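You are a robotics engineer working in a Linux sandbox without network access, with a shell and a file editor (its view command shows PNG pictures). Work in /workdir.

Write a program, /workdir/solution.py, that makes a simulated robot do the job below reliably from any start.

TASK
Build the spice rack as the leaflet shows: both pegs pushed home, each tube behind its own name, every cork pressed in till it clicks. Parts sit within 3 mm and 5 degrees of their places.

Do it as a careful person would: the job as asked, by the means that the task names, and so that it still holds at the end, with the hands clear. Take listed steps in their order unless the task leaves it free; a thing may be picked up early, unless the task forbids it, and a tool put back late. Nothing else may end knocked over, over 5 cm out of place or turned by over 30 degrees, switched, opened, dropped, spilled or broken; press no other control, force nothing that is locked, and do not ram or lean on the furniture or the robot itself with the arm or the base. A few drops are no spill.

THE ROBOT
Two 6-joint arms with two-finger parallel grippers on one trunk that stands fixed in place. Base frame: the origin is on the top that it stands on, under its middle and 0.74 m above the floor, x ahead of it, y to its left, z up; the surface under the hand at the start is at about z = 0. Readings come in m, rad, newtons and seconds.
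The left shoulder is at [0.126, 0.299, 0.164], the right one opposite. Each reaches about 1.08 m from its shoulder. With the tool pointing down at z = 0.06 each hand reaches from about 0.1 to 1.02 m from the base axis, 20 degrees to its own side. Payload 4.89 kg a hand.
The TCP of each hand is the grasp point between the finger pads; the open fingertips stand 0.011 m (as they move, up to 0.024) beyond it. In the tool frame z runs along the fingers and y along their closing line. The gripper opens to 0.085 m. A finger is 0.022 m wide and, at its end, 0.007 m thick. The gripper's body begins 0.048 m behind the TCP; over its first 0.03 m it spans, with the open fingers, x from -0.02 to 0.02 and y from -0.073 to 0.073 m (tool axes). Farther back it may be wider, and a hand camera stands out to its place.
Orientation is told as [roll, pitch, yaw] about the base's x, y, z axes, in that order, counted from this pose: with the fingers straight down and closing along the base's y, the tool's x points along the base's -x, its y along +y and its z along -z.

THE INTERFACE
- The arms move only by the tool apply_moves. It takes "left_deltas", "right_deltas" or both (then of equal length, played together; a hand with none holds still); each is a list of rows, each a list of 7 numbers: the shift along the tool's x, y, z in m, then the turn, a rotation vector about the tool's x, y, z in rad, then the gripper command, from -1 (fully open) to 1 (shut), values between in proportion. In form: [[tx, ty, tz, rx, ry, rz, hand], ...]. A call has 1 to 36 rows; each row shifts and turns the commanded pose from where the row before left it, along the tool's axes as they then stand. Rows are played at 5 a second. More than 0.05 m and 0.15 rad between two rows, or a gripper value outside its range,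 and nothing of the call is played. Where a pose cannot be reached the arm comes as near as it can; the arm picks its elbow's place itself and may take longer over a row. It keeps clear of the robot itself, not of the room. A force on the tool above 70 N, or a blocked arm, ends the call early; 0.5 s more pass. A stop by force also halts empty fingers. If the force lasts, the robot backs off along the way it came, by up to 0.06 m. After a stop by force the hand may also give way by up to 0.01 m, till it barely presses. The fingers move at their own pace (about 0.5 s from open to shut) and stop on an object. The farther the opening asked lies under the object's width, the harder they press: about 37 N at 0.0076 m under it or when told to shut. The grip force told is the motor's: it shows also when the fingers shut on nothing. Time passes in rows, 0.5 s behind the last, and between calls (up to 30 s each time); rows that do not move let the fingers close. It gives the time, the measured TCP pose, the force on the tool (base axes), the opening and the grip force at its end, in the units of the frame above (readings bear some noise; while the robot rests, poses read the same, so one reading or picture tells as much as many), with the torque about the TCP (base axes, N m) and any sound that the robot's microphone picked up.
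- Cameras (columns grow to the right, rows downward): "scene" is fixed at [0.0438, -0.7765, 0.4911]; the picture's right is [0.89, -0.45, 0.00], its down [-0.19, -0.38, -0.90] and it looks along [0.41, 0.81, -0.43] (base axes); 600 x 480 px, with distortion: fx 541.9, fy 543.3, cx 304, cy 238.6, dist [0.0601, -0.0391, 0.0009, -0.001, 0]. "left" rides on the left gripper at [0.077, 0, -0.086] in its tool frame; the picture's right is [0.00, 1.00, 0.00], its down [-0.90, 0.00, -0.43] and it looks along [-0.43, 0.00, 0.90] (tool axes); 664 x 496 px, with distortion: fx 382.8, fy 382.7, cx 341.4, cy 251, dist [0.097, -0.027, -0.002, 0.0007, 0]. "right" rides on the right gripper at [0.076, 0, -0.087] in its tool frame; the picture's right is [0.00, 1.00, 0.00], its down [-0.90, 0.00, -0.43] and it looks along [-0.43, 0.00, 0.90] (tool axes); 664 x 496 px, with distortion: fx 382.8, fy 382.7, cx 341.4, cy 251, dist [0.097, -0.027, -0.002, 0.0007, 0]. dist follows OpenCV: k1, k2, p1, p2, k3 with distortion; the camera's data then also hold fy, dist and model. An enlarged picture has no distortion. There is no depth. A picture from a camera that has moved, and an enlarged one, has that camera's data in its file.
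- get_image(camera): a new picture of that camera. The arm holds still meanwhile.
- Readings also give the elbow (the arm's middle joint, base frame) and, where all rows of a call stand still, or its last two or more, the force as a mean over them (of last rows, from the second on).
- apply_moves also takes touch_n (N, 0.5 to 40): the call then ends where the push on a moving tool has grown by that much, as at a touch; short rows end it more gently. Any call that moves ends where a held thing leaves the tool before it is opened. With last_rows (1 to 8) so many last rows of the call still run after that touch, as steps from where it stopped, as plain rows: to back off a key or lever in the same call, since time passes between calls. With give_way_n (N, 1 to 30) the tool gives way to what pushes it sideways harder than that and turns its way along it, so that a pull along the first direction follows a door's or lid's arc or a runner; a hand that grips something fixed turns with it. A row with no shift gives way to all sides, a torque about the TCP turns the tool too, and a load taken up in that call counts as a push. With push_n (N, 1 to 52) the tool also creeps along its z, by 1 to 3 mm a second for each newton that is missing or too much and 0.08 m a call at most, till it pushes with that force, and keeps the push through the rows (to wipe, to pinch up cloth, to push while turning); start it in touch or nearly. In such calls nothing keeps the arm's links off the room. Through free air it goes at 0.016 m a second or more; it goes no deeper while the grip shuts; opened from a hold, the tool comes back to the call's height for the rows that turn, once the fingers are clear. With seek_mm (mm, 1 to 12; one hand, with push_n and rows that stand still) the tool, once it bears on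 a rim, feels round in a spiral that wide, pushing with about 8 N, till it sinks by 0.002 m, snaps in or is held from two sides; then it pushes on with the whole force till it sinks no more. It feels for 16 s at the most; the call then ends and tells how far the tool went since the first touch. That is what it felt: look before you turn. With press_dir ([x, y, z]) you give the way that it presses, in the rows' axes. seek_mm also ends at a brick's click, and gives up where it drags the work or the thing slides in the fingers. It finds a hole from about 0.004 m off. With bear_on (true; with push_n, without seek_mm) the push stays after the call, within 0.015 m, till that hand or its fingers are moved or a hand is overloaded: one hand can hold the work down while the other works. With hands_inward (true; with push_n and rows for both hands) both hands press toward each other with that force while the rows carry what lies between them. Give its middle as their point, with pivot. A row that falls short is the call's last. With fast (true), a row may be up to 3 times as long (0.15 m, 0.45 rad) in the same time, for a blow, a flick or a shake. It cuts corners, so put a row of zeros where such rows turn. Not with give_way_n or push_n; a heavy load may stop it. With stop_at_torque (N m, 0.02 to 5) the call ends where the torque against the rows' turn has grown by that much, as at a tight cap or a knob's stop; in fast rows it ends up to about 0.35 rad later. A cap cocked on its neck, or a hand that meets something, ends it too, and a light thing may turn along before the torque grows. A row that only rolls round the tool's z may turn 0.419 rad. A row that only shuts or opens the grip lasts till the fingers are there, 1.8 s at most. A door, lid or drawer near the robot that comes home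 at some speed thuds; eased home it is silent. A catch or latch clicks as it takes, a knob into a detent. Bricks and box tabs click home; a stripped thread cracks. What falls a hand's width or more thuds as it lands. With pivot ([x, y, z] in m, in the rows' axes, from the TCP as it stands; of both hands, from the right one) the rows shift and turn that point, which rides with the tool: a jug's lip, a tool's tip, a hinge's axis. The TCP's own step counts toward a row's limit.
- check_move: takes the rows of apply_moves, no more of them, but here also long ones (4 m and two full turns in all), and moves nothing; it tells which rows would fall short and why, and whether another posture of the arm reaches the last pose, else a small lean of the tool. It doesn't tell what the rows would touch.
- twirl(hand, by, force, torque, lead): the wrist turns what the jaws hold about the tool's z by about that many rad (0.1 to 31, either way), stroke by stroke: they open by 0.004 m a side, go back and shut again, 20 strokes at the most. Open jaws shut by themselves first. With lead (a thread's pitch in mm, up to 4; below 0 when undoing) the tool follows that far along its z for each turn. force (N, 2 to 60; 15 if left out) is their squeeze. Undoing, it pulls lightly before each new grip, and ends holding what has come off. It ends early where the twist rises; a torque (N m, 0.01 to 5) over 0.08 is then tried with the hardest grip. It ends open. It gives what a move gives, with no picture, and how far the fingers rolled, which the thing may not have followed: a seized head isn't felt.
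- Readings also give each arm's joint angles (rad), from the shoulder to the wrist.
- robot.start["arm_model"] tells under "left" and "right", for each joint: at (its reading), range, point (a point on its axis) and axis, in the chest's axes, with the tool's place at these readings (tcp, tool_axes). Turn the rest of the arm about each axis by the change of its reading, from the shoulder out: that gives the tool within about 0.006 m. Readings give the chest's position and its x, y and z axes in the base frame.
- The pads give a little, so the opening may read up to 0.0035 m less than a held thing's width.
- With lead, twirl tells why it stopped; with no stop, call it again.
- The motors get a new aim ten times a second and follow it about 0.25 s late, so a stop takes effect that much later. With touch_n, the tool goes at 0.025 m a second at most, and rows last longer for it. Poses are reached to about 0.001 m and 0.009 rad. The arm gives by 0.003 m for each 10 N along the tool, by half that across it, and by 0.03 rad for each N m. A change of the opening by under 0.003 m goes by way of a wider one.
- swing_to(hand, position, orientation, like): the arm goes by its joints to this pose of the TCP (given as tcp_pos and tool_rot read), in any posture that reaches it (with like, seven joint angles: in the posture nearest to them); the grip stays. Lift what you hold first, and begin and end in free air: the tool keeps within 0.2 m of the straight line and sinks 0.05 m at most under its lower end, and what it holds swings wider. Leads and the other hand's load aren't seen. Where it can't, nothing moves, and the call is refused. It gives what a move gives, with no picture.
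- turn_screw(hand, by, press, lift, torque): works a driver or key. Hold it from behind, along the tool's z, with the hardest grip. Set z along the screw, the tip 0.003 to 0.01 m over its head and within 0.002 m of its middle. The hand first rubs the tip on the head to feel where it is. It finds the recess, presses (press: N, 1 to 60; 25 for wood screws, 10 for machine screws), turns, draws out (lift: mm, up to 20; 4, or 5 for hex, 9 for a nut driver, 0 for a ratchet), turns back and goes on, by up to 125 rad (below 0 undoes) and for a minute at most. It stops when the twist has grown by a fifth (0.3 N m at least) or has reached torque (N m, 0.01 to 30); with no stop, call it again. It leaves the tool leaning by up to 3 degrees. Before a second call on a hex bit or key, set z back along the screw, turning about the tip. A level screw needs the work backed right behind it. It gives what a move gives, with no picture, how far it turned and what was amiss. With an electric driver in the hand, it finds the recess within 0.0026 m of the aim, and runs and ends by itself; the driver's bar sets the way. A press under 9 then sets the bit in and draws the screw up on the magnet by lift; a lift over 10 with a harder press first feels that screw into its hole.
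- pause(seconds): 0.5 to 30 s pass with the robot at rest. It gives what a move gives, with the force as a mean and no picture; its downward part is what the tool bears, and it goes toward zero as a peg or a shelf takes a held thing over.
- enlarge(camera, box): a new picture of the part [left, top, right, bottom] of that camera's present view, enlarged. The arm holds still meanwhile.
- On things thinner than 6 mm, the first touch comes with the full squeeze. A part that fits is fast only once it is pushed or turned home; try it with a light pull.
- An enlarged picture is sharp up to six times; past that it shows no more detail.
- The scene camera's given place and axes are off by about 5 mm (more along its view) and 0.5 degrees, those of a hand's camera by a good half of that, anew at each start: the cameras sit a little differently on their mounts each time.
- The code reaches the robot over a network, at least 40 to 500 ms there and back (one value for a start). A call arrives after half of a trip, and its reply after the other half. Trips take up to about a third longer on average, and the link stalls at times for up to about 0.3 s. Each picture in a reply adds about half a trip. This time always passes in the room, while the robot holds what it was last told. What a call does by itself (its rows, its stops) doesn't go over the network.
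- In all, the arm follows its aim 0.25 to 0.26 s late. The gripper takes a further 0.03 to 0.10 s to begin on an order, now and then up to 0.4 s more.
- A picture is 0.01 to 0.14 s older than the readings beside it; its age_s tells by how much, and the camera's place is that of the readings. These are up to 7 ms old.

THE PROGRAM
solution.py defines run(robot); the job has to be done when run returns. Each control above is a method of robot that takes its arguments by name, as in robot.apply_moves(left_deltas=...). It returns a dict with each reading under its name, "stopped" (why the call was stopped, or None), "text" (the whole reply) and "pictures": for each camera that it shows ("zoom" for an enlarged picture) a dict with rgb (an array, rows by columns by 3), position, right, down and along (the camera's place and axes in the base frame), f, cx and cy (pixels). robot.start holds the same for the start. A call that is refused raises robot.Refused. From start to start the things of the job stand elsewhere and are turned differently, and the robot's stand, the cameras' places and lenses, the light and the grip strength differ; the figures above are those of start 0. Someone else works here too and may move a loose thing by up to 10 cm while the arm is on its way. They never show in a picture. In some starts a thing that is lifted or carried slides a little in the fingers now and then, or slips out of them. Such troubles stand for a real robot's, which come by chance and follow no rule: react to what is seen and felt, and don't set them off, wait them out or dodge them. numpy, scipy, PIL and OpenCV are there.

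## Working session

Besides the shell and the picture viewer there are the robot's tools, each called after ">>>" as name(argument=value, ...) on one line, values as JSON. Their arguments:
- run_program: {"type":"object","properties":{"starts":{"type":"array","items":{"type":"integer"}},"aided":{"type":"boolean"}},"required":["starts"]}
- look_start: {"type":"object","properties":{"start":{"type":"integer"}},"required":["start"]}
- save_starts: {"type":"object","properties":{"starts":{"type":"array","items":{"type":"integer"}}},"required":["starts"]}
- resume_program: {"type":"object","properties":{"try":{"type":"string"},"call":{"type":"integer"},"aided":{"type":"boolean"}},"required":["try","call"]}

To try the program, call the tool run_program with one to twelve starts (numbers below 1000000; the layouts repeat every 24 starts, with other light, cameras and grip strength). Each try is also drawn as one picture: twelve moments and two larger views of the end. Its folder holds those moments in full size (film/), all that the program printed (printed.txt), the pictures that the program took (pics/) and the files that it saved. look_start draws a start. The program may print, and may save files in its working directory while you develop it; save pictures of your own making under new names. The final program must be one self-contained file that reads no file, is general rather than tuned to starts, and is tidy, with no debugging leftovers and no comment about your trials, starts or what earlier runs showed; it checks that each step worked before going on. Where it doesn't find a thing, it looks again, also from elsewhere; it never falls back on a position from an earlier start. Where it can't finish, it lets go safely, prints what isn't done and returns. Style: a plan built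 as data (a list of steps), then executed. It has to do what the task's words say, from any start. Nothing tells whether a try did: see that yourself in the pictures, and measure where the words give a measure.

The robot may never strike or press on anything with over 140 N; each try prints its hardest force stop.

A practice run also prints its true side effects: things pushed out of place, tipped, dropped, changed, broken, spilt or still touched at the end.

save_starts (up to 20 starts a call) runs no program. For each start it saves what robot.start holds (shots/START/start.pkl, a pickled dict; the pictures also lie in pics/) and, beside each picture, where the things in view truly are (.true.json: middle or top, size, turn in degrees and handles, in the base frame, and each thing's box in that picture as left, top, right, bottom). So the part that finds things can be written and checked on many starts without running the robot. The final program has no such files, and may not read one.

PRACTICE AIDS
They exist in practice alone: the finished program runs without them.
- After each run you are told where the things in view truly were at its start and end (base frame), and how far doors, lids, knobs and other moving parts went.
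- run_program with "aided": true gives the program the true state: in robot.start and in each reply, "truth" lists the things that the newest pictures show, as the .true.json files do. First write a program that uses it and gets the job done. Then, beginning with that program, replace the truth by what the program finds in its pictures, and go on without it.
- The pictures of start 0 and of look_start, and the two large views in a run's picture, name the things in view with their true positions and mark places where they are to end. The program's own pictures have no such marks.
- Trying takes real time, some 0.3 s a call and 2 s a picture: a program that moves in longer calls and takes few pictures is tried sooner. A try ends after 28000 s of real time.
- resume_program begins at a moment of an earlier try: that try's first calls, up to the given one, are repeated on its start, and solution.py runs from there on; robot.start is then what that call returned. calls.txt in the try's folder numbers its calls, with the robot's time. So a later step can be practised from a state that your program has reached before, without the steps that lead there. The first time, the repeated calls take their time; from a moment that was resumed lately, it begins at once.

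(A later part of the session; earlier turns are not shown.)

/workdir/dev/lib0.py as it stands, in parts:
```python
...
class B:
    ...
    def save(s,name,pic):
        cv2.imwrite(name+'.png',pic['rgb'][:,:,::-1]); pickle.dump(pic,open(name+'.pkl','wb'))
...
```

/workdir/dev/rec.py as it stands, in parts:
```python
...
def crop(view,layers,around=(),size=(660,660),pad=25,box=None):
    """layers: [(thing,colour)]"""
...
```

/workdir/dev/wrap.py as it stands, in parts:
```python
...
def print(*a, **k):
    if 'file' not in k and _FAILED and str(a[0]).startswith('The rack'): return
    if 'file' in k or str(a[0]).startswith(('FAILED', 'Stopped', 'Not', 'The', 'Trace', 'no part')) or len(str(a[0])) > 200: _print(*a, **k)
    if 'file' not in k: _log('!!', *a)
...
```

>>> run_program(starts=[300,301,302,303,304,305,306,307,308,309,310,311])

```text
start 300: the program ran to its end; ended at 896 s after 495 calls; force stops 0; side effects: none; picture: runs/038_start300/film.png
truly, at the start (base frame, m): slate plinth middle [0.291, 0.0, 0.012], turned -92.0 degrees; oak upright middle [0.255, -0.235, 0.051], turned -1.0 degrees; walnut peg middle [0.453, 0.014, 0.008], turned 34.0 degrees; oak upright middle [0.448, -0.165, 0.051], turned -133.0 degrees; walnut peg middle [0.402, -0.108, 0.008], turned 114.0 degrees; oak rail middle [0.129, 0.124, 0.007], turned -80.0 degrees; red pepper tube middle [0.372, 0.282, 0.073], turned -74.0 degrees; oregano tube middle [0.42, 0.324, 0.073], turned -74.0 degrees; turmeric tube middle [0.357, 0.334, 0.073], turned -74.0 degrees; cajun tube middle [0.406, 0.376, 0.073], turned -74.0 degrees; garlic tube middle [0.343, 0.386, 0.073], turned -74.0 degrees; cayenne tube middle [0.386, 0.23, 0.073], turned -74.0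 degrees; curry tube middle [0.435, 0.272, 0.073], turned -74.0 degrees; cork stopper middle [0.222, -0.328, 0.013], turned -83.0 degrees; cork stopper middle [0.553, -0.342, 0.013], turned -176.0 degrees; cork stopper middle [0.33, -0.391, 0.013], turned -13.0 degrees
truly, at the end (base frame, m): slate plinth middle [0.291, 0.0, 0.012], turned -92.0 degrees; oak upright middle [0.296, -0.158, 0.061], turned 88.0 degrees; walnut peg middle [0.292, 0.158, 0.094], turned -92.0 degrees; oak upright middle [0.306, 0.157, 0.061], turned -92.0 degrees; walnut peg middle [0.282, -0.158, 0.094], turned -92.0 degrees; oak rail middle [0.301, 0.0, 0.083], turned -92.0 degrees; red pepper tube middle [0.304, 0.119, 0.079], turned -91.0 degrees; oregano tube middle [0.303, 0.079, 0.079], turned -91.0 degrees; turmeric tube middle [0.303, 0.039, 0.079], turned -92.0 degrees; cajun tube middle [0.302, -0.001, 0.079], turned -98.0 degrees; garlic tube middle [0.299, -0.041, 0.079], turned -92.0 degrees; cayenne tube middle [0.298, -0.08, 0.079], turned -92.0 degrees; curry tube middle [0.297, -0.12, 0.079], turned -91.0 degrees; cork stopper middle [0.303, 0.079, 0.145], turned -53.0 degrees; cork stopper middle [0.302, -0.001, 0.145], turned -124.0 degrees; cork stopper middle [0.299, -0.041, 0.145], turned 45.0 degrees
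rail: the rail slipped out of the fingers
peg 1: the fingers did not shut on the peg
The rack is built.

start 301: the program ran to its end; ended at 867 s after 467 calls; force stops 0; side effects: none; picture: runs/038_start301/film.png
truly, at the start (base frame, m): slate plinth middle [0.159, 0.132, 0.012], turned -176.0 degrees; oak upright middle [0.355, -0.179, 0.051], turned -97.0 degrees; walnut peg middle [0.473, -0.02, 0.008], turned -132.0 degrees; oak upright middle [0.218, -0.101, 0.051], turned 73.0 degrees; walnut peg middle [0.488, -0.141, 0.008], turned 87.0 degrees; oak rail middle [0.399, 0.05, 0.007], turned -90.0 degrees; red pepper tube middle [0.347, 0.373, 0.073], turned -111.0 degrees; oregano tube middle [0.411, 0.377, 0.073], turned -111.0 degrees; turmeric tube middle [0.366, 0.423, 0.073], turned -111.0 degrees; cajun tube middle [0.43, 0.428, 0.073], turned -111.0 degrees; garlic tube middle [0.385, 0.474, 0.073], turned -111.0 degrees; cayenne tube middle [0.328, 0.322, 0.073], turned -111.0 degrees; curry tube middle [0.392, 0.327, 0.073], turned -111.0 degrees; cork stopper middle [0.319, -0.031, 0.013], turned -120.0 degrees; cork stopper middle [0.279, -0.2, 0.013], turned -75.0 degrees; cork stopper middle [0.219, 0.025, 0.013], turned -62.0 degrees
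truly, at the end (base frame, m): slate plinth middle [0.159, 0.132, 0.012], turned -176.0 degrees; oak upright middle [0.002, 0.111, 0.061], turned -176.0 degrees; walnut peg middle [0.001, 0.126, 0.094], turned -177.0 degrees; oak upright middle [0.317, 0.131, 0.061], turned 4.0 degrees; walnut peg middle [0.316, 0.145, 0.094], turned -176.0 degrees; oak rail middle [0.16, 0.121, 0.083], turned 4.0 degrees; red pepper tube middle [0.279, 0.13, 0.079], turned -175.0 degrees; oregano tube middle [0.239, 0.125, 0.079], turned -176.0 degrees; turmeric tube middle [0.199, 0.124, 0.079], turned -177.0 degrees; cajun tube middle [0.159, 0.121, 0.079], turned -177.0 degrees; garlic tube middle [0.119, 0.118, 0.079], turned -174.0 degrees; cayenne tube middle [0.079, 0.116, 0.079], turned -177.0 degrees; curry tube middle [0.04, 0.114, 0.079], turned -176.0 degrees; cork stopper middle [0.279, 0.13, 0.145], turned -101.0 degrees; cork stopper middle [0.239, 0.125, 0.145], turned -42.0 degrees; cork stopper middle [0.159, 0.121, 0.145], turned -57.0 degrees
The rack is built.

start 302: the program ran to its end; ended at 841 s after 466 calls; force stops 0; side effects: none; picture: runs/038_start302/film.png
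truly, at the start (base frame, m): slate plinth middle [0.298, 0.119, 0.012], turned -88.0 degrees; oak upright middle [0.22, -0.125, 0.051], turned -18.0 degrees; walnut peg middle [0.468, 0.231, 0.008], turned 6.0 degrees; oak upright middle [0.472, -0.026, 0.051], turned -129.0 degrees; walnut peg middle [0.478, 0.066, 0.008], turned -118.0 degrees; oak rail middle [0.395, 0.099, 0.007], turned -87.0 degrees; red pepper tube middle [0.303, 0.432, 0.073], turned -75.0 degrees; oregano tube middle [0.352, 0.472, 0.073], turned -75.0 degrees; turmeric tube middle [0.289, 0.484, 0.073], turned -75.0 degrees; cajun tube middle [0.339, 0.525, 0.073], turned -75.0 degrees; cayenne tube middle [0.317, 0.379, 0.073], turned -75.0 degrees; curry tube middle [0.366, 0.42, 0.073], turned -75.0 degrees; cork stopper middle [0.497, -0.159, 0.013], turned -102.0 degrees; cork stopper middle [0.167, 0.037, 0.013], turned 33.0 degrees; cork stopper middle [0.51, -0.088, 0.013], turned -11.0 degrees; cork stopper middle [0.313, -0.215, 0.013], turned -93.0 degrees
truly, at the end (base frame, m): slate plinth middle [0.298, 0.119, 0.012], turned -88.0 degrees; oak upright middle [0.314, -0.039, 0.061], turned 92.0 degrees; walnut peg middle [0.299, -0.04, 0.094], turned -89.0 degrees; oak upright middle [0.305, 0.277, 0.061], turned -88.0 degrees; walnut peg middle [0.29, 0.276, 0.094], turned -88.0 degrees; oak rail middle [0.309, 0.119, 0.083], turned -88.0 degrees; red pepper tube middle [0.306, 0.24, 0.079], turned -88.0 degrees; oregano tube middle [0.306, 0.198, 0.079], turned -88.0 degrees; turmeric tube middle [0.308, 0.158, 0.079], turned -88.0 degrees; cajun tube middle [0.309, 0.12, 0.079], turned -89.0 degrees; garlic tube middle [0.311, 0.079, 0.079], turned -87.0 degrees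; cayenne tube middle [0.312, 0.04, 0.079], turned -88.0 degrees; curry tube middle [0.312, -0.002, 0.079], turned -91.0 degrees; cork stopper middle [0.311, 0.079, 0.145], turned -132.0 degrees; cork stopper middle [0.312, 0.04, 0.145], turned 18.0 degrees; cork stopper middle [0.308, 0.158, 0.145], turned -40.0 degrees
The rack is built.

start 303: the program ran to its end; ended at 891 s after 465 calls; force stops 0; side effects: none; picture: runs/038_start303/film.png
truly, at the start (base frame, m): slate plinth middle [0.333, 0.068, 0.012], turned -98.0 degrees; oak upright middle [0.221, 0.024, 0.051], turned -39.0 degrees; walnut peg middle [0.452, 0.243, 0.008], turned 113.0 degrees; oak upright middle [0.348, -0.158, 0.051], turned 21.0 degrees; walnut peg middle [0.459, -0.051, 0.008], turned 178.0 degrees; oak rail middle [0.132, 0.134, 0.007], turned -91.0 degrees; red pepper tube middle [0.39, 0.394, 0.073], turned -91.0 degrees; oregano tube middle [0.448, 0.42, 0.073], turned -91.0 degrees; turmeric tube middle [0.39, 0.448, 0.073], turned -91.0 degrees; cajun tube middle [0.449, 0.474, 0.073], turned -91.0 degrees; garlic tube middle [0.391, 0.502, 0.073], turned -91.0 degrees; cayenne tube middle [0.389, 0.34, 0.073], turned -91.0 degrees; curry tube middle [0.447, 0.366, 0.073], turned -91.0 degrees; cork stopper middle [0.254, -0.171, 0.013], turned -116.0 degrees; cork stopper middle [0.236, -0.069, 0.013], turned 177.0 degrees; cork stopper middle [0.182, -0.28, 0.013], turned -80.0 degrees
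truly, at the end (base frame, m): slate plinth middle [0.333, 0.068, 0.012], turned -98.0 degrees; oak upright middle [0.323, -0.09, 0.061], turned -97.0 degrees; walnut peg middle [0.309, -0.088, 0.094], turned -98.0 degrees; oak upright middle [0.365, 0.223, 0.061], turned 82.0 degrees; walnut peg middle [0.35, 0.225, 0.094], turned -97.0 degrees; oak rail middle [0.344, 0.067, 0.083], turned -98.0 degrees; red pepper tube middle [0.359, 0.186, 0.079], turned -95.0 degrees; oregano tube middle [0.354, 0.145, 0.079], turned -97.0 degrees; turmeric tube middle [0.35, 0.107, 0.079], turned -97.0 degrees; cajun tube middle [0.344, 0.067, 0.079], turned -98.0 degrees; garlic tube middle [0.338, 0.026, 0.079], turned -97.0 degrees; cayenne tube middle [0.333, -0.013, 0.079], turned -98.0 degrees; curry tube middle [0.328, -0.053, 0.079], turned -97.0 degrees; cork stopper middle [0.35, 0.107, 0.145], turned -109.0 degrees; cork stopper middle [0.333, -0.013, 0.145], turned 155.0 degrees; cork stopper middle [0.338, 0.026, 0.145], turned -57.0 degrees
The rack is built.

start 304: the program ran to its end; ended at 991 s after 482 calls; force stops 0; side effects: none; picture: runs/038_start304/film.png
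truly, at the start (base frame, m): slate plinth middle [0.249, 0.11, 0.012], turned -91.0 degrees; oak upright middle [0.123, -0.291, 0.051], turned 9.0 degrees; walnut peg middle [0.49, 0.245, 0.008], turned 164.0 degrees; oak upright middle [0.537, -0.26, 0.051], turned -104.0 degrees; walnut peg middle [0.484, 0.036, 0.008], turned -97.0 degrees; oak rail middle [0.384, 0.119, 0.007], turned 99.0 degrees; red pepper tube middle [0.381, 0.408, 0.073], turned -98.0 degrees; oregano tube middle [0.442, 0.427, 0.073], turned -98.0 degrees; turmeric tube middle [0.388, 0.462, 0.073], turned -98.0 degrees; cajun tube middle [0.45, 0.481, 0.073], turned -98.0 degrees; garlic tube middle [0.396, 0.515, 0.073], turned -98.0 degrees; cayenne tube middle [0.374, 0.355, 0.073], turned -98.0 degrees; curry tube middle [0.435, 0.374, 0.073], turned -98.0 degrees; cork stopper middle [0.178, -0.152, 0.013], turned 159.0 degrees; cork stopper middle [0.49, -0.035, 0.013], turned 65.0 degrees; cork stopper middle [0.195, -0.259, 0.013], turned -136.0 degrees
truly, at the end (base frame, m): slate plinth middle [0.249, 0.11, 0.012], turned -91.0 degrees; oak upright middle [0.255, -0.048, 0.061], turned 89.0 degrees; walnut peg middle [0.241, -0.048, 0.094], turned -92.0 degrees; oak upright middle [0.263, 0.267, 0.061], turned -91.0 degrees; walnut peg middle [0.248, 0.268, 0.094], turned -91.0 degrees; oak rail middle [0.259, 0.11, 0.083], turned 89.0 degrees; red pepper tube middle [0.261, 0.23, 0.079], turned -92.0 degrees; oregano tube middle [0.261, 0.189, 0.079], turned -97.0 degrees; turmeric tube middle [0.259, 0.15, 0.079], turned -92.0 degrees; cajun tube middle [0.259, 0.109, 0.079], turned -91.0 degrees; garlic tube middle [0.257, 0.069, 0.079], turned -91.0 degrees; cayenne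 tube middle [0.257, 0.03, 0.079], turned -83.0 degrees; curry tube middle [0.255, -0.01, 0.079], turned -91.0 degrees; cork stopper middle [0.259, 0.109, 0.145], turned 172.0 degrees; cork stopper middle [0.261, 0.23, 0.145], turned 63.0 degrees; cork stopper middle [0.255, -0.01, 0.145], turned -122.0 degrees
cork 2: the fingers did not shut on the cork
The rack is built.

start 305: the program ran to its end; ended at 905 s after 511 calls; force stops 0; side effects: none; picture: runs/038_start305/film.png
truly, at the start (base frame, m): slate plinth middle [0.214, 0.086, 0.012], turned -86.0 degrees; oak upright middle [0.208, -0.357, 0.051], turned 122.0 degrees; walnut peg middle [0.463, 0.157, 0.008], turned 170.0 degrees; oak upright middle [0.422, -0.429, 0.051], turned -152.0 degrees; walnut peg middle [0.471, -0.12, 0.008], turned -157.0 degrees; oak rail middle [0.399, 0.009, 0.007], turned -86.0 degrees; red pepper tube middle [0.366, 0.305, 0.073], turned -68.0 degrees; oregano tube middle [0.409, 0.352, 0.073], turned -68.0 degrees; turmeric tube middle [0.345, 0.355, 0.073], turned -68.0 degrees; cajun tube middle [0.389, 0.402, 0.073], turned -68.0 degrees; garlic tube middle [0.325, 0.405, 0.073], turned -68.0 degrees; cayenne tube middle [0.387, 0.255, 0.073], turned -68.0 degrees; curry tube middle [0.43, 0.303, 0.073], turned -68.0 degrees; cork stopper middle [0.275, -0.14, 0.013], turned 137.0 degrees; cork stopper middle [0.196, -0.216, 0.013], turned -51.0 degrees; cork stopper middle [0.317, -0.088, 0.013], turned -103.0 degrees
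truly, at the end (base frame, m): slate plinth middle [0.214, 0.086, 0.012], turned -86.0 degrees; oak upright middle [0.236, -0.07, 0.061], turned 94.0 degrees; walnut peg middle [0.223, -0.071, 0.094], turned -86.0 degrees; oak upright middle [0.214, 0.245, 0.061], turned -86.0 degrees; walnut peg middle [0.2, 0.244, 0.094], turned -86.0 degrees; oak rail middle [0.225, 0.087, 0.083], turned -86.0 degrees; red pepper tube middle [0.217, 0.207, 0.079], turned -86.0 degrees; oregano tube middle [0.219, 0.167, 0.079], turned -86.0 degrees; turmeric tube middle [0.222, 0.128, 0.079], turned -86.0 degrees; cajun tube middle [0.224, 0.087, 0.079], turned -86.0 degrees; garlic tube middle [0.229, 0.047, 0.079], turned -86.0 degrees; cayenne tube middle [0.231, 0.007, 0.079], turned -86.0 degrees; curry tube middle [0.233, -0.032, 0.079], turned -86.0 degrees; cork stopper middle [0.224, 0.087, 0.145], turned 158.0 degrees; cork stopper middle [0.219, 0.167, 0.145], turned -17.0 degrees; cork stopper middle [0.229, 0.047, 0.145], turned -174.0 degrees
peg 2: stopped 28 mm short of its seat
The rack is built.

start 306: the program ran to its end; ended at 1028 s after 535 calls; force stops 0; side effects: none; picture: runs/038_start306/film.png
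truly, at the start (base frame, m): slate plinth middle [0.187, 0.078, 0.012], turned 79.0 degrees; oak upright middle [0.41, -0.201, 0.051], turned 63.0 degrees; walnut peg middle [0.413, 0.054, 0.008], turned -75.0 degrees; oak upright middle [0.286, -0.283, 0.051], turned 126.0 degrees; walnut peg middle [0.446, -0.022, 0.008], turned -63.0 degrees; oak rail middle [0.331, -0.027, 0.007], turned 90.0 degrees; red pepper tube middle [0.331, 0.33, 0.073], turned -89.0 degrees; oregano tube middle [0.389, 0.358, 0.073], turned -89.0 degrees; turmeric tube middle [0.33, 0.384, 0.073], turned -89.0 degrees; cajun tube middle [0.388, 0.412, 0.073], turned -89.0 degrees; garlic tube middle [0.329, 0.438, 0.073], turned -89.0 degrees; cayenne tube middle [0.332, 0.276, 0.073], turned -89.0 degrees; curry tube middle [0.389, 0.304, 0.073], turned -89.0 degrees; cork stopper middle [0.435, -0.075, 0.013], turned 93.0 degrees; cork stopper middle [0.15, -0.269, 0.013], turned -89.0 degrees; cork stopper middle [0.177, -0.399, 0.013], turned -163.0 degrees
truly, at the end (base frame, m): slate plinth middle [0.187, 0.078, 0.012], turned 79.0 degrees; oak upright middle [0.147, -0.075, 0.061], turned 79.0 degrees; walnut peg middle [0.161, -0.078, 0.094], turned 79.0 degrees; oak upright middle [0.205, 0.236, 0.061], turned -101.0 degrees; walnut peg middle [0.219, 0.233, 0.094], turned -101.0 degrees; oak rail middle [0.176, 0.08, 0.083], turned 79.0 degrees; red pepper tube middle [0.153, -0.038, 0.079], turned 80.0 degrees; oregano tube middle [0.162, 0.001, 0.079], turned 79.0 degrees; turmeric tube middle [0.169, 0.04, 0.079], turned 79.0 degrees; cajun tube middle [0.176, 0.08, 0.079], turned 79.0 degrees; garlic tube middle [0.184, 0.119, 0.079], turned 79.0 degrees; cayenne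 tube middle [0.19, 0.159, 0.079], turned 77.0 degrees; curry tube middle [0.198, 0.197, 0.079], turned 79.0 degrees; cork stopper middle [0.153, -0.038, 0.145], turned 128.0 degrees; cork stopper middle [0.19, 0.159, 0.145], turned -88.0 degrees; cork stopper middle [0.198, 0.197, 0.145], turned 66.0 degrees
peg 2: the fingers met something on their way to the peg
peg 2: the peg slipped out of the fingers
cork 6: no room to put the cork in that way
The rack is built.

start 307: the program ran to its end; ended at 756 s after 457 calls; force stops 0; side effects: none; picture: runs/038_start307/film.png
truly, at the start (base frame, m): slate plinth middle [0.305, 0.053, 0.012], turned -91.0 degrees; oak upright middle [0.209, 0.048, 0.051], turned 79.0 degrees; walnut peg middle [0.486, 0.076, 0.008], turned -118.0 degrees; oak upright middle [0.241, -0.19, 0.051], turned -122.0 degrees; walnut peg middle [0.466, -0.028, 0.008], turned -44.0 degrees; oak rail middle [0.398, 0.071, 0.007], turned -90.0 degrees; red pepper tube middle [0.343, 0.365, 0.073], turned -85.0 degrees; oregano tube middle [0.399, 0.397, 0.073], turned -85.0 degrees; turmeric tube middle [0.339, 0.419, 0.073], turned -85.0 degrees; cajun tube middle [0.394, 0.451, 0.073], turned -85.0 degrees; garlic tube middle [0.334, 0.472, 0.073], turned -85.0 degrees; cayenne tube middle [0.348, 0.311, 0.073], turned -85.0 degrees; curry tube middle [0.404, 0.343, 0.073], turned -85.0 degrees; cork stopper middle [0.121, -0.08, 0.013], turned -147.0 degrees; cork stopper middle [0.137, -0.252, 0.013], turned 22.0 degrees; cork stopper middle [0.191, -0.071, 0.013], turned -74.0 degrees
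truly, at the end (base frame, m): slate plinth middle [0.305, 0.053, 0.012], turned -91.0 degrees; oak upright middle [0.312, -0.105, 0.061], turned 89.0 degrees; walnut peg middle [0.297, -0.105, 0.094], turned -91.0 degrees; oak upright middle [0.319, 0.211, 0.061], turned -92.0 degrees; walnut peg middle [0.305, 0.211, 0.094], turned -91.0 degrees; oak rail middle [0.316, 0.052, 0.083], turned -91.0 degrees; red pepper tube middle [0.318, 0.172, 0.079], turned -94.0 degrees; oregano tube middle [0.317, 0.132, 0.079], turned -91.0 degrees; turmeric tube middle [0.316, 0.092, 0.079], turned -91.0 degrees; cajun tube middle [0.315, 0.053, 0.079], turned -89.0 degrees; garlic tube middle [0.314, 0.012, 0.079], turned -93.0 degrees; cayenne tube middle [0.313, -0.028, 0.079], turned -91.0 degrees; curry tube middle [0.313, -0.068, 0.079], turned -91.0 degrees; cork stopper middle [0.313, -0.028, 0.145], turned -135.0 degrees; cork stopper middle [0.315, 0.053, 0.145], turned 50.0 degrees; cork stopper middle [0.316, 0.092, 0.145], turned -76.0 degrees
The rack is built.

start 308: the program ran to its end; ended at 915 s after 508 calls; force stops 0; side effects: none; picture: runs/038_start308/film.png
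truly, at the start (base frame, m): slate plinth middle [0.191, 0.095, 0.012], turned 87.0 degrees; oak upright middle [0.208, -0.275, 0.051], turned -20.0 degrees; walnut peg middle [0.453, 0.098, 0.008], turned 21.0 degrees; oak upright middle [0.617, -0.26, 0.051], turned 158.0 degrees; walnut peg middle [0.477, -0.064, 0.008], turned 34.0 degrees; oak rail middle [0.362, -0.017, 0.007], turned -97.0 degrees; red pepper tube middle [0.361, 0.296, 0.073], turned -80.0 degrees; oregano tube middle [0.413, 0.332, 0.073], turned -80.0 degrees; turmeric tube middle [0.352, 0.349, 0.073], turned -80.0 degrees; cajun tube middle [0.404, 0.385, 0.073], turned -80.0 degrees; garlic tube middle [0.342, 0.402, 0.073], turned -80.0 degrees; cayenne tube middle [0.37, 0.242, 0.073], turned -80.0 degrees; curry tube middle [0.422, 0.279, 0.073], turned -80.0 degrees; cork stopper middle [0.365, -0.341, 0.013], turned 1.0 degrees; cork stopper middle [0.402, -0.448, 0.013], turned 87.0 degrees; cork stopper middle [0.222, -0.127, 0.013], turned -156.0 degrees
truly, at the end (base frame, m): slate plinth middle [0.191, 0.095, 0.012], turned 87.0 degrees; oak upright middle [0.173, -0.063, 0.061], turned 87.0 degrees; walnut peg middle [0.202, 0.253, 0.094], turned 87.0 degrees; oak upright middle [0.187, 0.253, 0.061], turned -93.0 degrees; walnut peg middle [0.188, -0.063, 0.094], turned 87.0 degrees; oak rail middle [0.18, 0.096, 0.083], turned -93.0 degrees; red pepper tube middle [0.174, -0.025, 0.079], turned 87.0 degrees; oregano tube middle [0.176, 0.015, 0.079], turned 87.0 degrees; turmeric tube middle [0.179, 0.055, 0.079], turned 88.0 degrees; cajun tube middle [0.18, 0.095, 0.079], turned 88.0 degrees; garlic tube middle [0.182, 0.136, 0.079], turned 87.0 degrees; cayenne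 tube middle [0.184, 0.176, 0.079], turned 86.0 degrees; curry tube middle [0.186, 0.215, 0.079], turned 87.0 degrees; cork stopper middle [0.18, 0.095, 0.145], turned 73.0 degrees; cork stopper middle [0.176, 0.015, 0.145], turned 175.0 degrees; cork stopper middle [0.182, 0.136, 0.145], turned -144.0 degrees
The rack is built.

start 309: the program ran to its end; ended at 952 s after 499 calls; force stops 0; side effects: none; picture: runs/038_start309/film.png
truly, at the start (base frame, m): slate plinth middle [0.306, 0.108, 0.012], turned -87.0 degrees; oak upright middle [0.475, -0.33, 0.051], turned -98.0 degrees; walnut peg middle [0.473, 0.248, 0.008], turned -143.0 degrees; oak upright middle [0.269, -0.282, 0.022], turned 106.0 degrees; walnut peg middle [0.465, 0.013, 0.008], turned -149.0 degrees; oak rail middle [0.4, 0.085, 0.007], turned -91.0 degrees; red pepper tube middle [0.407, 0.374, 0.073], turned -90.0 degrees; oregano tube middle [0.465, 0.402, 0.073], turned -90.0 degrees; turmeric tube middle [0.406, 0.428, 0.073], turned -90.0 degrees; cajun tube middle [0.464, 0.456, 0.073], turned -90.0 degrees; garlic tube middle [0.406, 0.482, 0.073], turned -90.0 degrees; cayenne tube middle [0.407, 0.32, 0.073], turned -90.0 degrees; curry tube middle [0.465, 0.348, 0.073], turned -90.0 degrees; cork stopper middle [0.207, 0.124, 0.013], turned -119.0 degrees; cork stopper middle [0.125, -0.125, 0.013], turned 10.0 degrees; cork stopper middle [0.124, -0.306, 0.013], turned -13.0 degrees
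truly, at the end (base frame, m): slate plinth middle [0.306, 0.108, 0.012], turned -87.0 degrees; oak upright middle [0.309, 0.267, 0.061], turned -87.0 degrees; walnut peg middle [0.31, -0.049, 0.094], turned -89.0 degrees; oak upright middle [0.324, -0.049, 0.061], turned -87.0 degrees; walnut peg middle [0.294, 0.266, 0.094], turned -88.0 degrees; oak rail middle [0.316, 0.109, 0.083], turned -87.0 degrees; red pepper tube middle [0.311, 0.23, 0.079], turned -88.0 degrees; oregano tube middle [0.312, 0.189, 0.079], turned -90.0 degrees; turmeric tube middle [0.315, 0.15, 0.079], turned -87.0 degrees; cajun tube middle [0.316, 0.109, 0.079], turned -89.0 degrees; garlic tube middle [0.32, 0.069, 0.079], turned -87.0 degrees; cayenne tube middle [0.32, 0.029, 0.079], turned -87.0 degrees; curry tube middle [0.323, -0.01, 0.079], turned -94.0 degrees; cork stopper middle [0.315, 0.15, 0.145], turned -133.0 degrees; cork stopper middle [0.316, 0.109, 0.145], turned 43.0 degrees; cork stopper middle [0.323, -0.01, 0.145], turned 19.0 degrees
The rack is built.

start 310: the program ran to its end; ended at 932 s after 536 calls; force stops 0; side effects: none; picture: runs/038_start310/film.png
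truly, at the start (base frame, m): slate plinth middle [0.254, 0.118, 0.012], turned -87.0 degrees; oak upright middle [0.36, -0.371, 0.051], turned 14.0 degrees; walnut peg middle [0.439, 0.224, 0.008], turned 25.0 degrees; oak upright middle [0.596, -0.158, 0.051], turned -157.0 degrees; walnut peg middle [0.448, 0.029, 0.008], turned -19.0 degrees; oak rail middle [0.347, 0.117, 0.007], turned -90.0 degrees; red pepper tube middle [0.378, 0.404, 0.073], turned -82.0 degrees; oregano tube middle [0.431, 0.439, 0.073], turned -82.0 degrees; turmeric tube middle [0.37, 0.458, 0.073], turned -82.0 degrees; cajun tube middle [0.424, 0.492, 0.073], turned -82.0 degrees; garlic tube middle [0.363, 0.511, 0.073], turned -82.0 degrees; cayenne tube middle [0.385, 0.35, 0.073], turned -82.0 degrees; curry tube middle [0.439, 0.385, 0.073], turned -82.0 degrees; cork stopper middle [0.282, -0.245, 0.013], turned -134.0 degrees; cork stopper middle [0.425, -0.299, 0.013], turned 23.0 degrees; cork stopper middle [0.111, -0.222, 0.013], turned -176.0 degrees
truly, at the end (base frame, m): slate plinth middle [0.254, 0.118, 0.012], turned -87.0 degrees; oak upright middle [0.257, 0.276, 0.061], turned 93.0 degrees; walnut peg middle [0.242, 0.275, 0.094], turned -87.0 degrees; oak upright middle [0.272, -0.039, 0.061], turned -87.0 degrees; walnut peg middle [0.258, -0.04, 0.094], turned -87.0 degrees; oak rail middle [0.265, 0.118, 0.083], turned -87.0 degrees; red pepper tube middle [0.258, 0.238, 0.079], turned -87.0 degrees; oregano tube middle [0.261, 0.198, 0.079], turned -86.0 degrees; turmeric tube middle [0.262, 0.158, 0.079], turned -87.0 degrees; cajun tube middle [0.266, 0.119, 0.079], turned -87.0 degrees; garlic tube middle [0.268, 0.078, 0.079], turned -87.0 degrees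; cayenne tube middle [0.268, 0.039, 0.079], turned -87.0 degrees; curry tube middle [0.27, -0.001, 0.079], turned -87.0 degrees; cork stopper middle [0.262, 0.158, 0.145], turned -89.0 degrees; cork stopper middle [0.266, 0.119, 0.145], turned 57.0 degrees; cork stopper middle [0.27, -0.001, 0.145], turned -158.0 degrees
peg 2: stopped 32 mm short of its seat
cork 1: the cork is not where it was
The rack is built.

start 311: the program ran to its end; ended at 1034 s after 546 calls; force stops 0; side effects: none; picture: runs/038_start311/film.png
truly, at the start (base frame, m): slate plinth middle [0.301, 0.108, 0.012], turned -91.0 degrees; oak upright middle [0.301, -0.208, 0.051], turned 149.0 degrees; walnut peg middle [0.46, 0.11, 0.008], turned 63.0 degrees; oak upright middle [0.358, -0.187, 0.051], turned -85.0 degrees; walnut peg middle [0.473, -0.049, 0.008], turned 179.0 degrees; oak rail middle [0.387, 0.109, 0.007], turned -90.0 degrees; red pepper tube middle [0.339, 0.443, 0.073], turned -112.0 degrees; oregano tube middle [0.403, 0.446, 0.073], turned -112.0 degrees; turmeric tube middle [0.36, 0.493, 0.073], turned -112.0 degrees; cajun tube middle [0.423, 0.496, 0.073], turned -112.0 degrees; garlic tube middle [0.38, 0.543, 0.073], turned -112.0 degrees; cayenne tube middle [0.319, 0.393, 0.073], turned -112.0 degrees; curry tube middle [0.383, 0.396, 0.073], turned -112.0 degrees; cork stopper middle [0.359, -0.334, 0.013], turned -172.0 degrees; cork stopper middle [0.147, -0.055, 0.013], turned -178.0 degrees; cork stopper middle [0.166, 0.05, 0.013], turned -131.0 degrees
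truly, at the end (base frame, m): slate plinth middle [0.301, 0.108, 0.012], turned -91.0 degrees; oak upright middle [0.308, -0.05, 0.061], turned -91.0 degrees; walnut peg middle [0.294, -0.05, 0.094], turned -91.0 degrees; oak upright middle [0.315, 0.266, 0.061], turned -91.0 degrees; walnut peg middle [0.301, 0.266, 0.094], turned 179.0 degrees; oak rail middle [0.312, 0.108, 0.083], turned -91.0 degrees; red pepper tube middle [0.313, 0.228, 0.079], turned -91.0 degrees; oregano tube middle [0.312, 0.188, 0.079], turned -91.0 degrees; turmeric tube middle [0.311, 0.148, 0.079], turned -91.0 degrees; cajun tube middle [0.311, 0.108, 0.079], turned -92.0 degrees; garlic tube middle [0.31, 0.068, 0.079], turned -91.0 degrees; cayenne tube middle [0.311, 0.028, 0.079], turned -91.0 degrees; curry tube middle [0.309, -0.011, 0.079], turned -91.0 degrees; cork stopper middle [0.31, 0.068, 0.145], turned -114.0 degrees; cork stopper middle [0.311, 0.028, 0.145], turned -180.0 degrees; cork stopper middle [0.311, 0.108, 0.145], turned -138.0 degrees
rail: the fingers met something on their way to the rail
rail: the rail slipped out of the fingers
peg 1: the peg slipped out of the fingers
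cork 5: the fingers did not shut on the cork
The rack is built.
```

```bash
cd /workdir; md5sum solution.py; ls runs/038_start300 runs/038_start300/film | paste -sd' '; grep -c -i snap runs/038_start3*/calls.txt | paste -sd' '; tail -3 runs/038_start300/calls.txt | cut -c1-160
python3 - <<'EOF'
import glob,os,cv2,numpy as np
ims=[]
for d in sorted(glob.glob('/workdir/runs/038_start*')):
    fs=sorted(glob.glob(d+'/pics/*.png'),key=lambda f:int(os.path.basename(f).split('_')[0]))
    im=cv2.imread(d+'/film.png')[600:1000,700:1230]
    im=cv2.resize(cv2.imread(sorted(glob.glob(d+'/film/*.png'))[-1]),(480,384))
    cv2.putText(im,d[-3:],(5,22),0,0.8,(0,255,255),2); ims.append(im)
cv2.imwrite('/workdir/dev/a.png',np.vstack([np.hstack(ims[i:i+4]) for i in (0,4,8)]))
EOF
```

```text
e8db7e550a8caf2297199dd9dcbc1114  solution.py
runs/038_start300: calls.txt film film.png pics printed.txt solution.py  runs/038_start300/film: 00_0s.png 01_30s.png 02_71s.png 03_127s.png 04_160s.png 05_228s.png 06_284s.png 07_393s.png 08_490s.png 09_607s.png 10_841s.png 11_896s.png
runs/038_start300/calls.txt:0 runs/038_start301/calls.txt:0 runs/038_start302/calls.txt:0 runs/038_start303/calls.txt:0 runs/038_start304/calls.txt:0 runs/038_start305/calls.txt:0 runs/038_start306/calls.txt:0 runs/038_start307/calls.txt:0 runs/038_start308/calls.txt:0 runs/038_start309/calls.txt:0 runs/038_start310/calls.txt:0 runs/038_start311/calls.txt:0
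493 891.2 s get_image
494 891.6 s check_move
495 896.1 s apply_moves
```

View /workdir/dev/a.png

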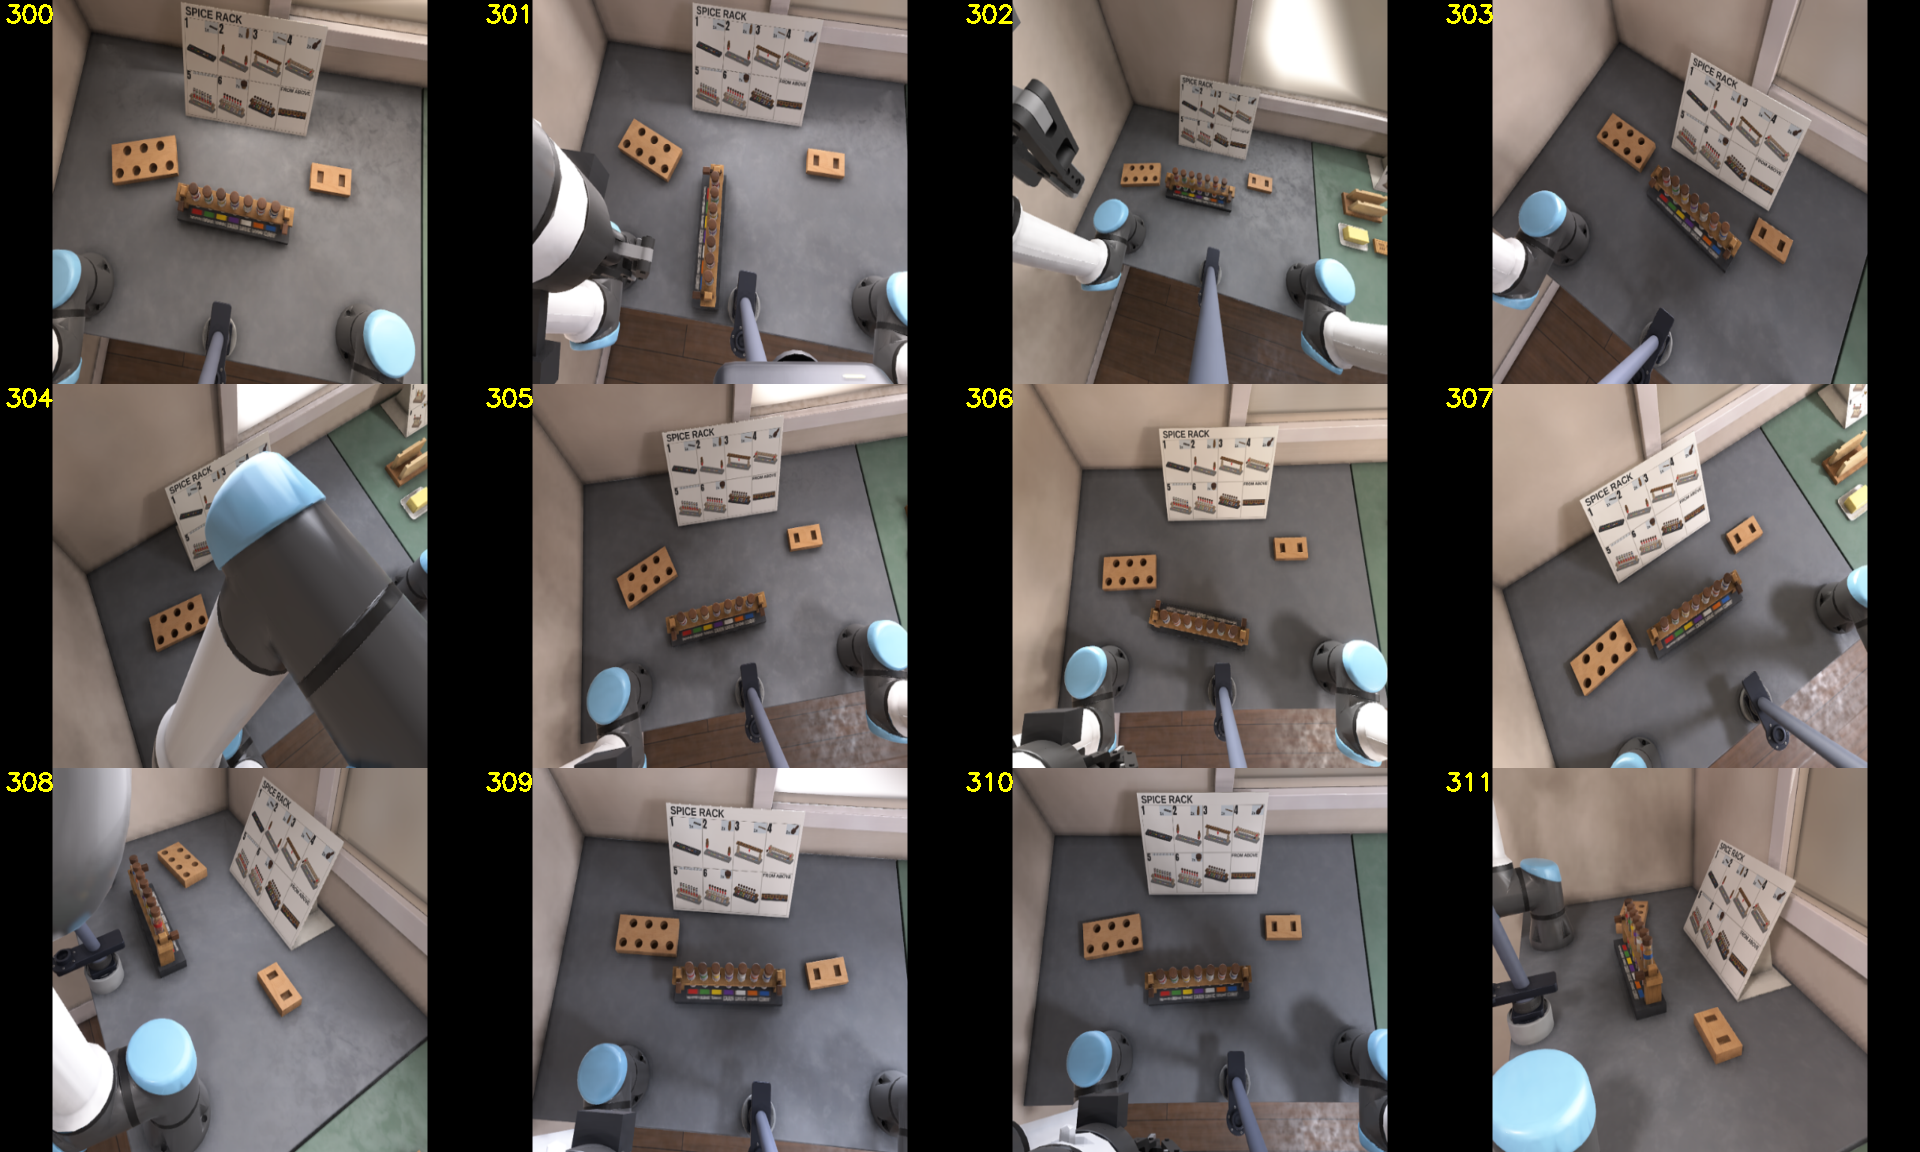

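```bash
cd /workdir && md5sum solution.py /tmp/final_038.py && ls && ls -d */ && find . -maxdepth 3 -type d -name '*304*' | head; find . -maxdepth 3 -name '*307*' | head
```

```text
e8db7e550a8caf2297199dd9dcbc1114  solution.py
e8db7e550a8caf2297199dd9dcbc1114  /tmp/final_038.py
dev
pics
runs
shots
solution.py
src
start0
dev/
pics/
runs/
shots/
src/
start0/
./runs/038_start304
./runs/038_start307
```

```bash
cd /workdir && for s in 304 307; do echo == $s; ls runs/038_start$s; ls runs/038_start$s/film; ls runs/038_start$s/pics | grep png | tail -8; tail -25 runs/038_start$s/printed.txt; done
```

```text
== 304
calls.txt
film
film.png
pics
printed.txt
solution.py
00_0s.png
01_28s.png
02_71s.png
03_121s.png
04_161s.png
05_230s.png
06_292s.png
07_409s.png
08_516s.png
09_643s.png
10_906s.png
11_991s.png
475_right.png
486_right.png
491_left.png
498_left.png
508_left.png
512_left.png
519_left.png
529_left.png
cork 2: the fingers did not shut on the cork
The rack is built.
== 307
calls.txt
film
film.png
pics
printed.txt
solution.py
00_0s.png
01_30s.png
02_59s.png
03_117s.png
04_150s.png
05_190s.png
06_240s.png
07_299s.png
08_379s.png
09_507s.png
10_630s.png
11_756s.png
446_left.png
456_left.png
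459_left.png
467_left.png
477_left.png
482_right.png
490_right.png
500_right.png
The rack is built.
```

View /workdir/runs/038_start304/film.png

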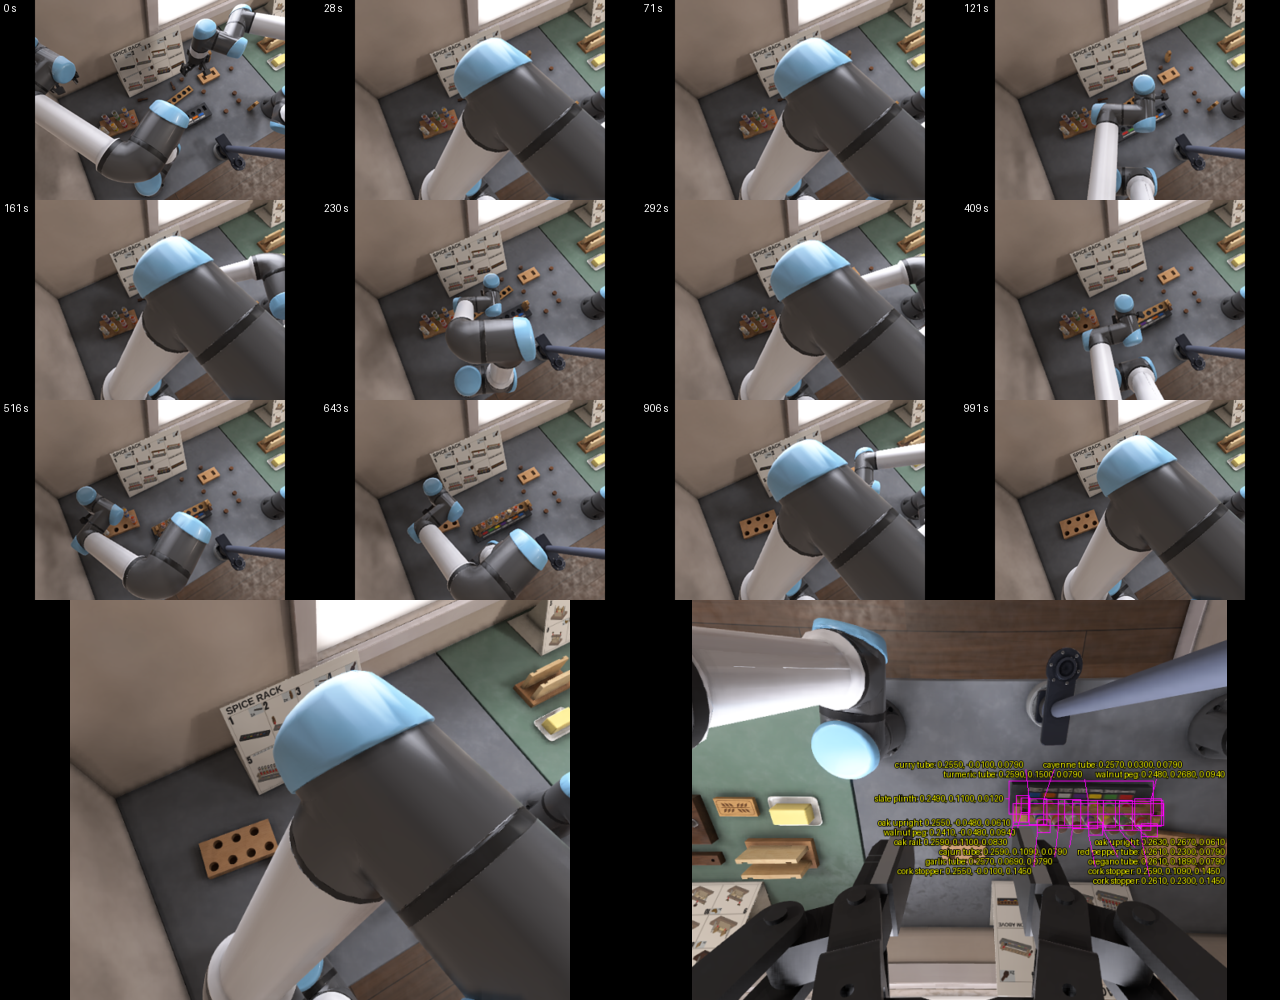

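View /workdir/runs/038_start307/film.png

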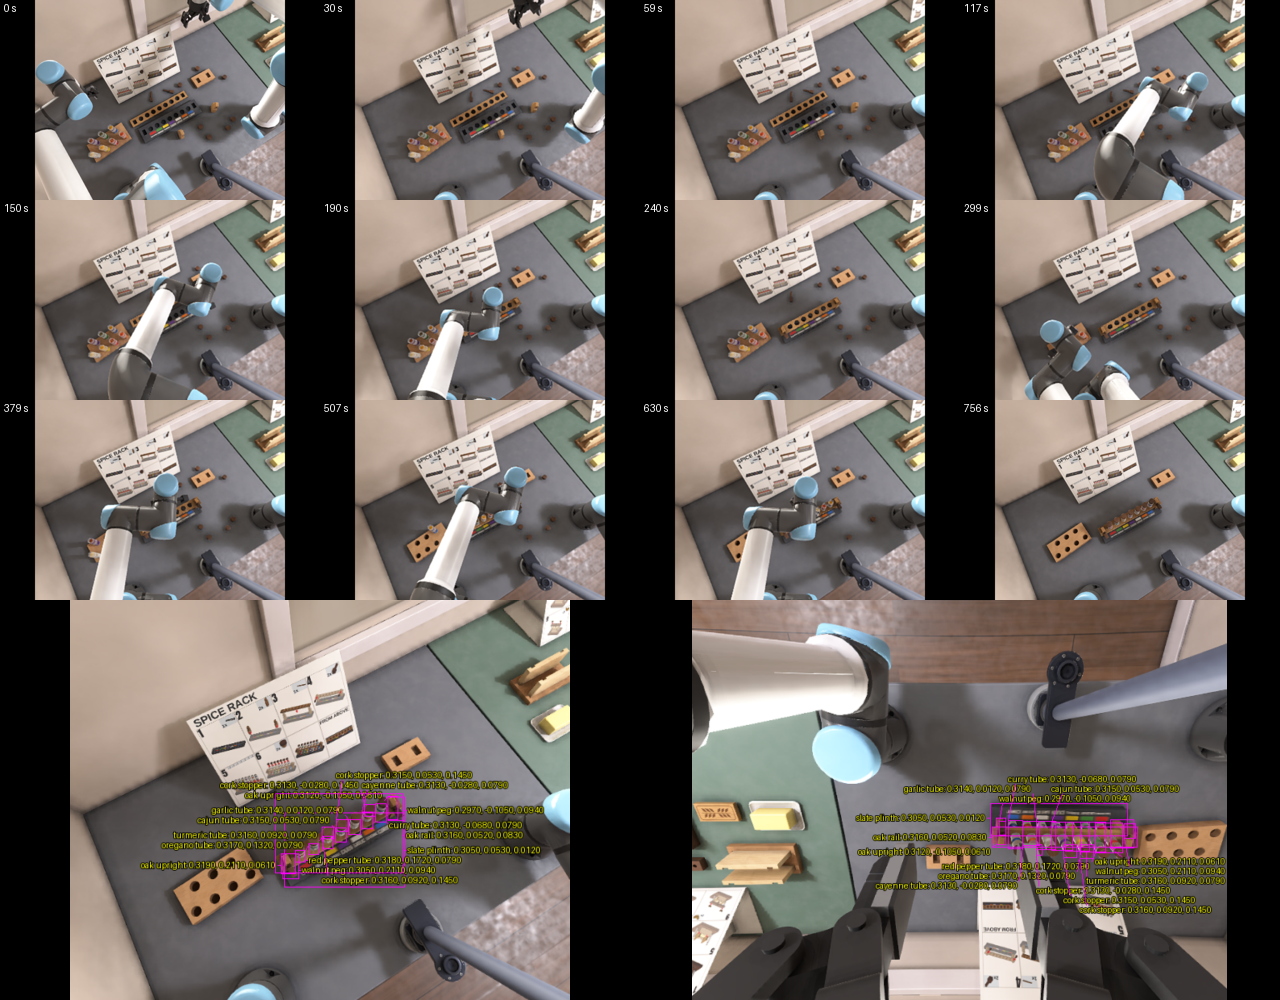

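```bash
cd /workdir && python3 - <<'E'
from PIL import Image
a=Image.open('runs/038_start304/pics/529_left.png').convert('RGB')
b=Image.open('runs/038_start307/pics/500_right.png').convert('RGB')
c=Image.open('runs/038_start307/film/11_756s.png').convert('RGB')
print(c.size)
w,h=c.size
c=c.crop((int(w*.38),int(h*.42),int(w*.74),int(h*.76)))
c=c.resize((664,int(664*c.size[1]/c.size[0])),Image.LANCZOS)
d=Image.open('runs/038_start304/pics/519_left.png').convert('RGB')
m=Image.new('RGB',(1328,1000))
m.paste(a,(0,0));m.paste(d,(664,0));m.paste(b,(0,500));m.paste(c,(664,500))
m.save('/tmp/last_check.png')
E
for s in $(seq 300 311); do echo -n "$s: "; grep -ci click runs/038_start$s/calls.txt; done; tail -12 runs/038_start307/calls.txt | cut -c1-220
```

```text
(640, 400)
300: 0
301: 0
302: 0
303: 0
304: 0
305: 0
306: 0
307: 0
308: 0
309: 0
310: 0
311: 0
446 739.8 s apply_moves
447 742.2 s apply_moves
448 743.1 s apply_moves
449 744.1 s apply_moves
450 745.1 s apply_moves
451 746.0 s apply_moves
452 748.2 s apply_moves
453 749.6 s apply_moves
454 751.1 s apply_moves
455 751.2 s get_image
456 751.5 s check_move
457 755.9 s apply_moves
```

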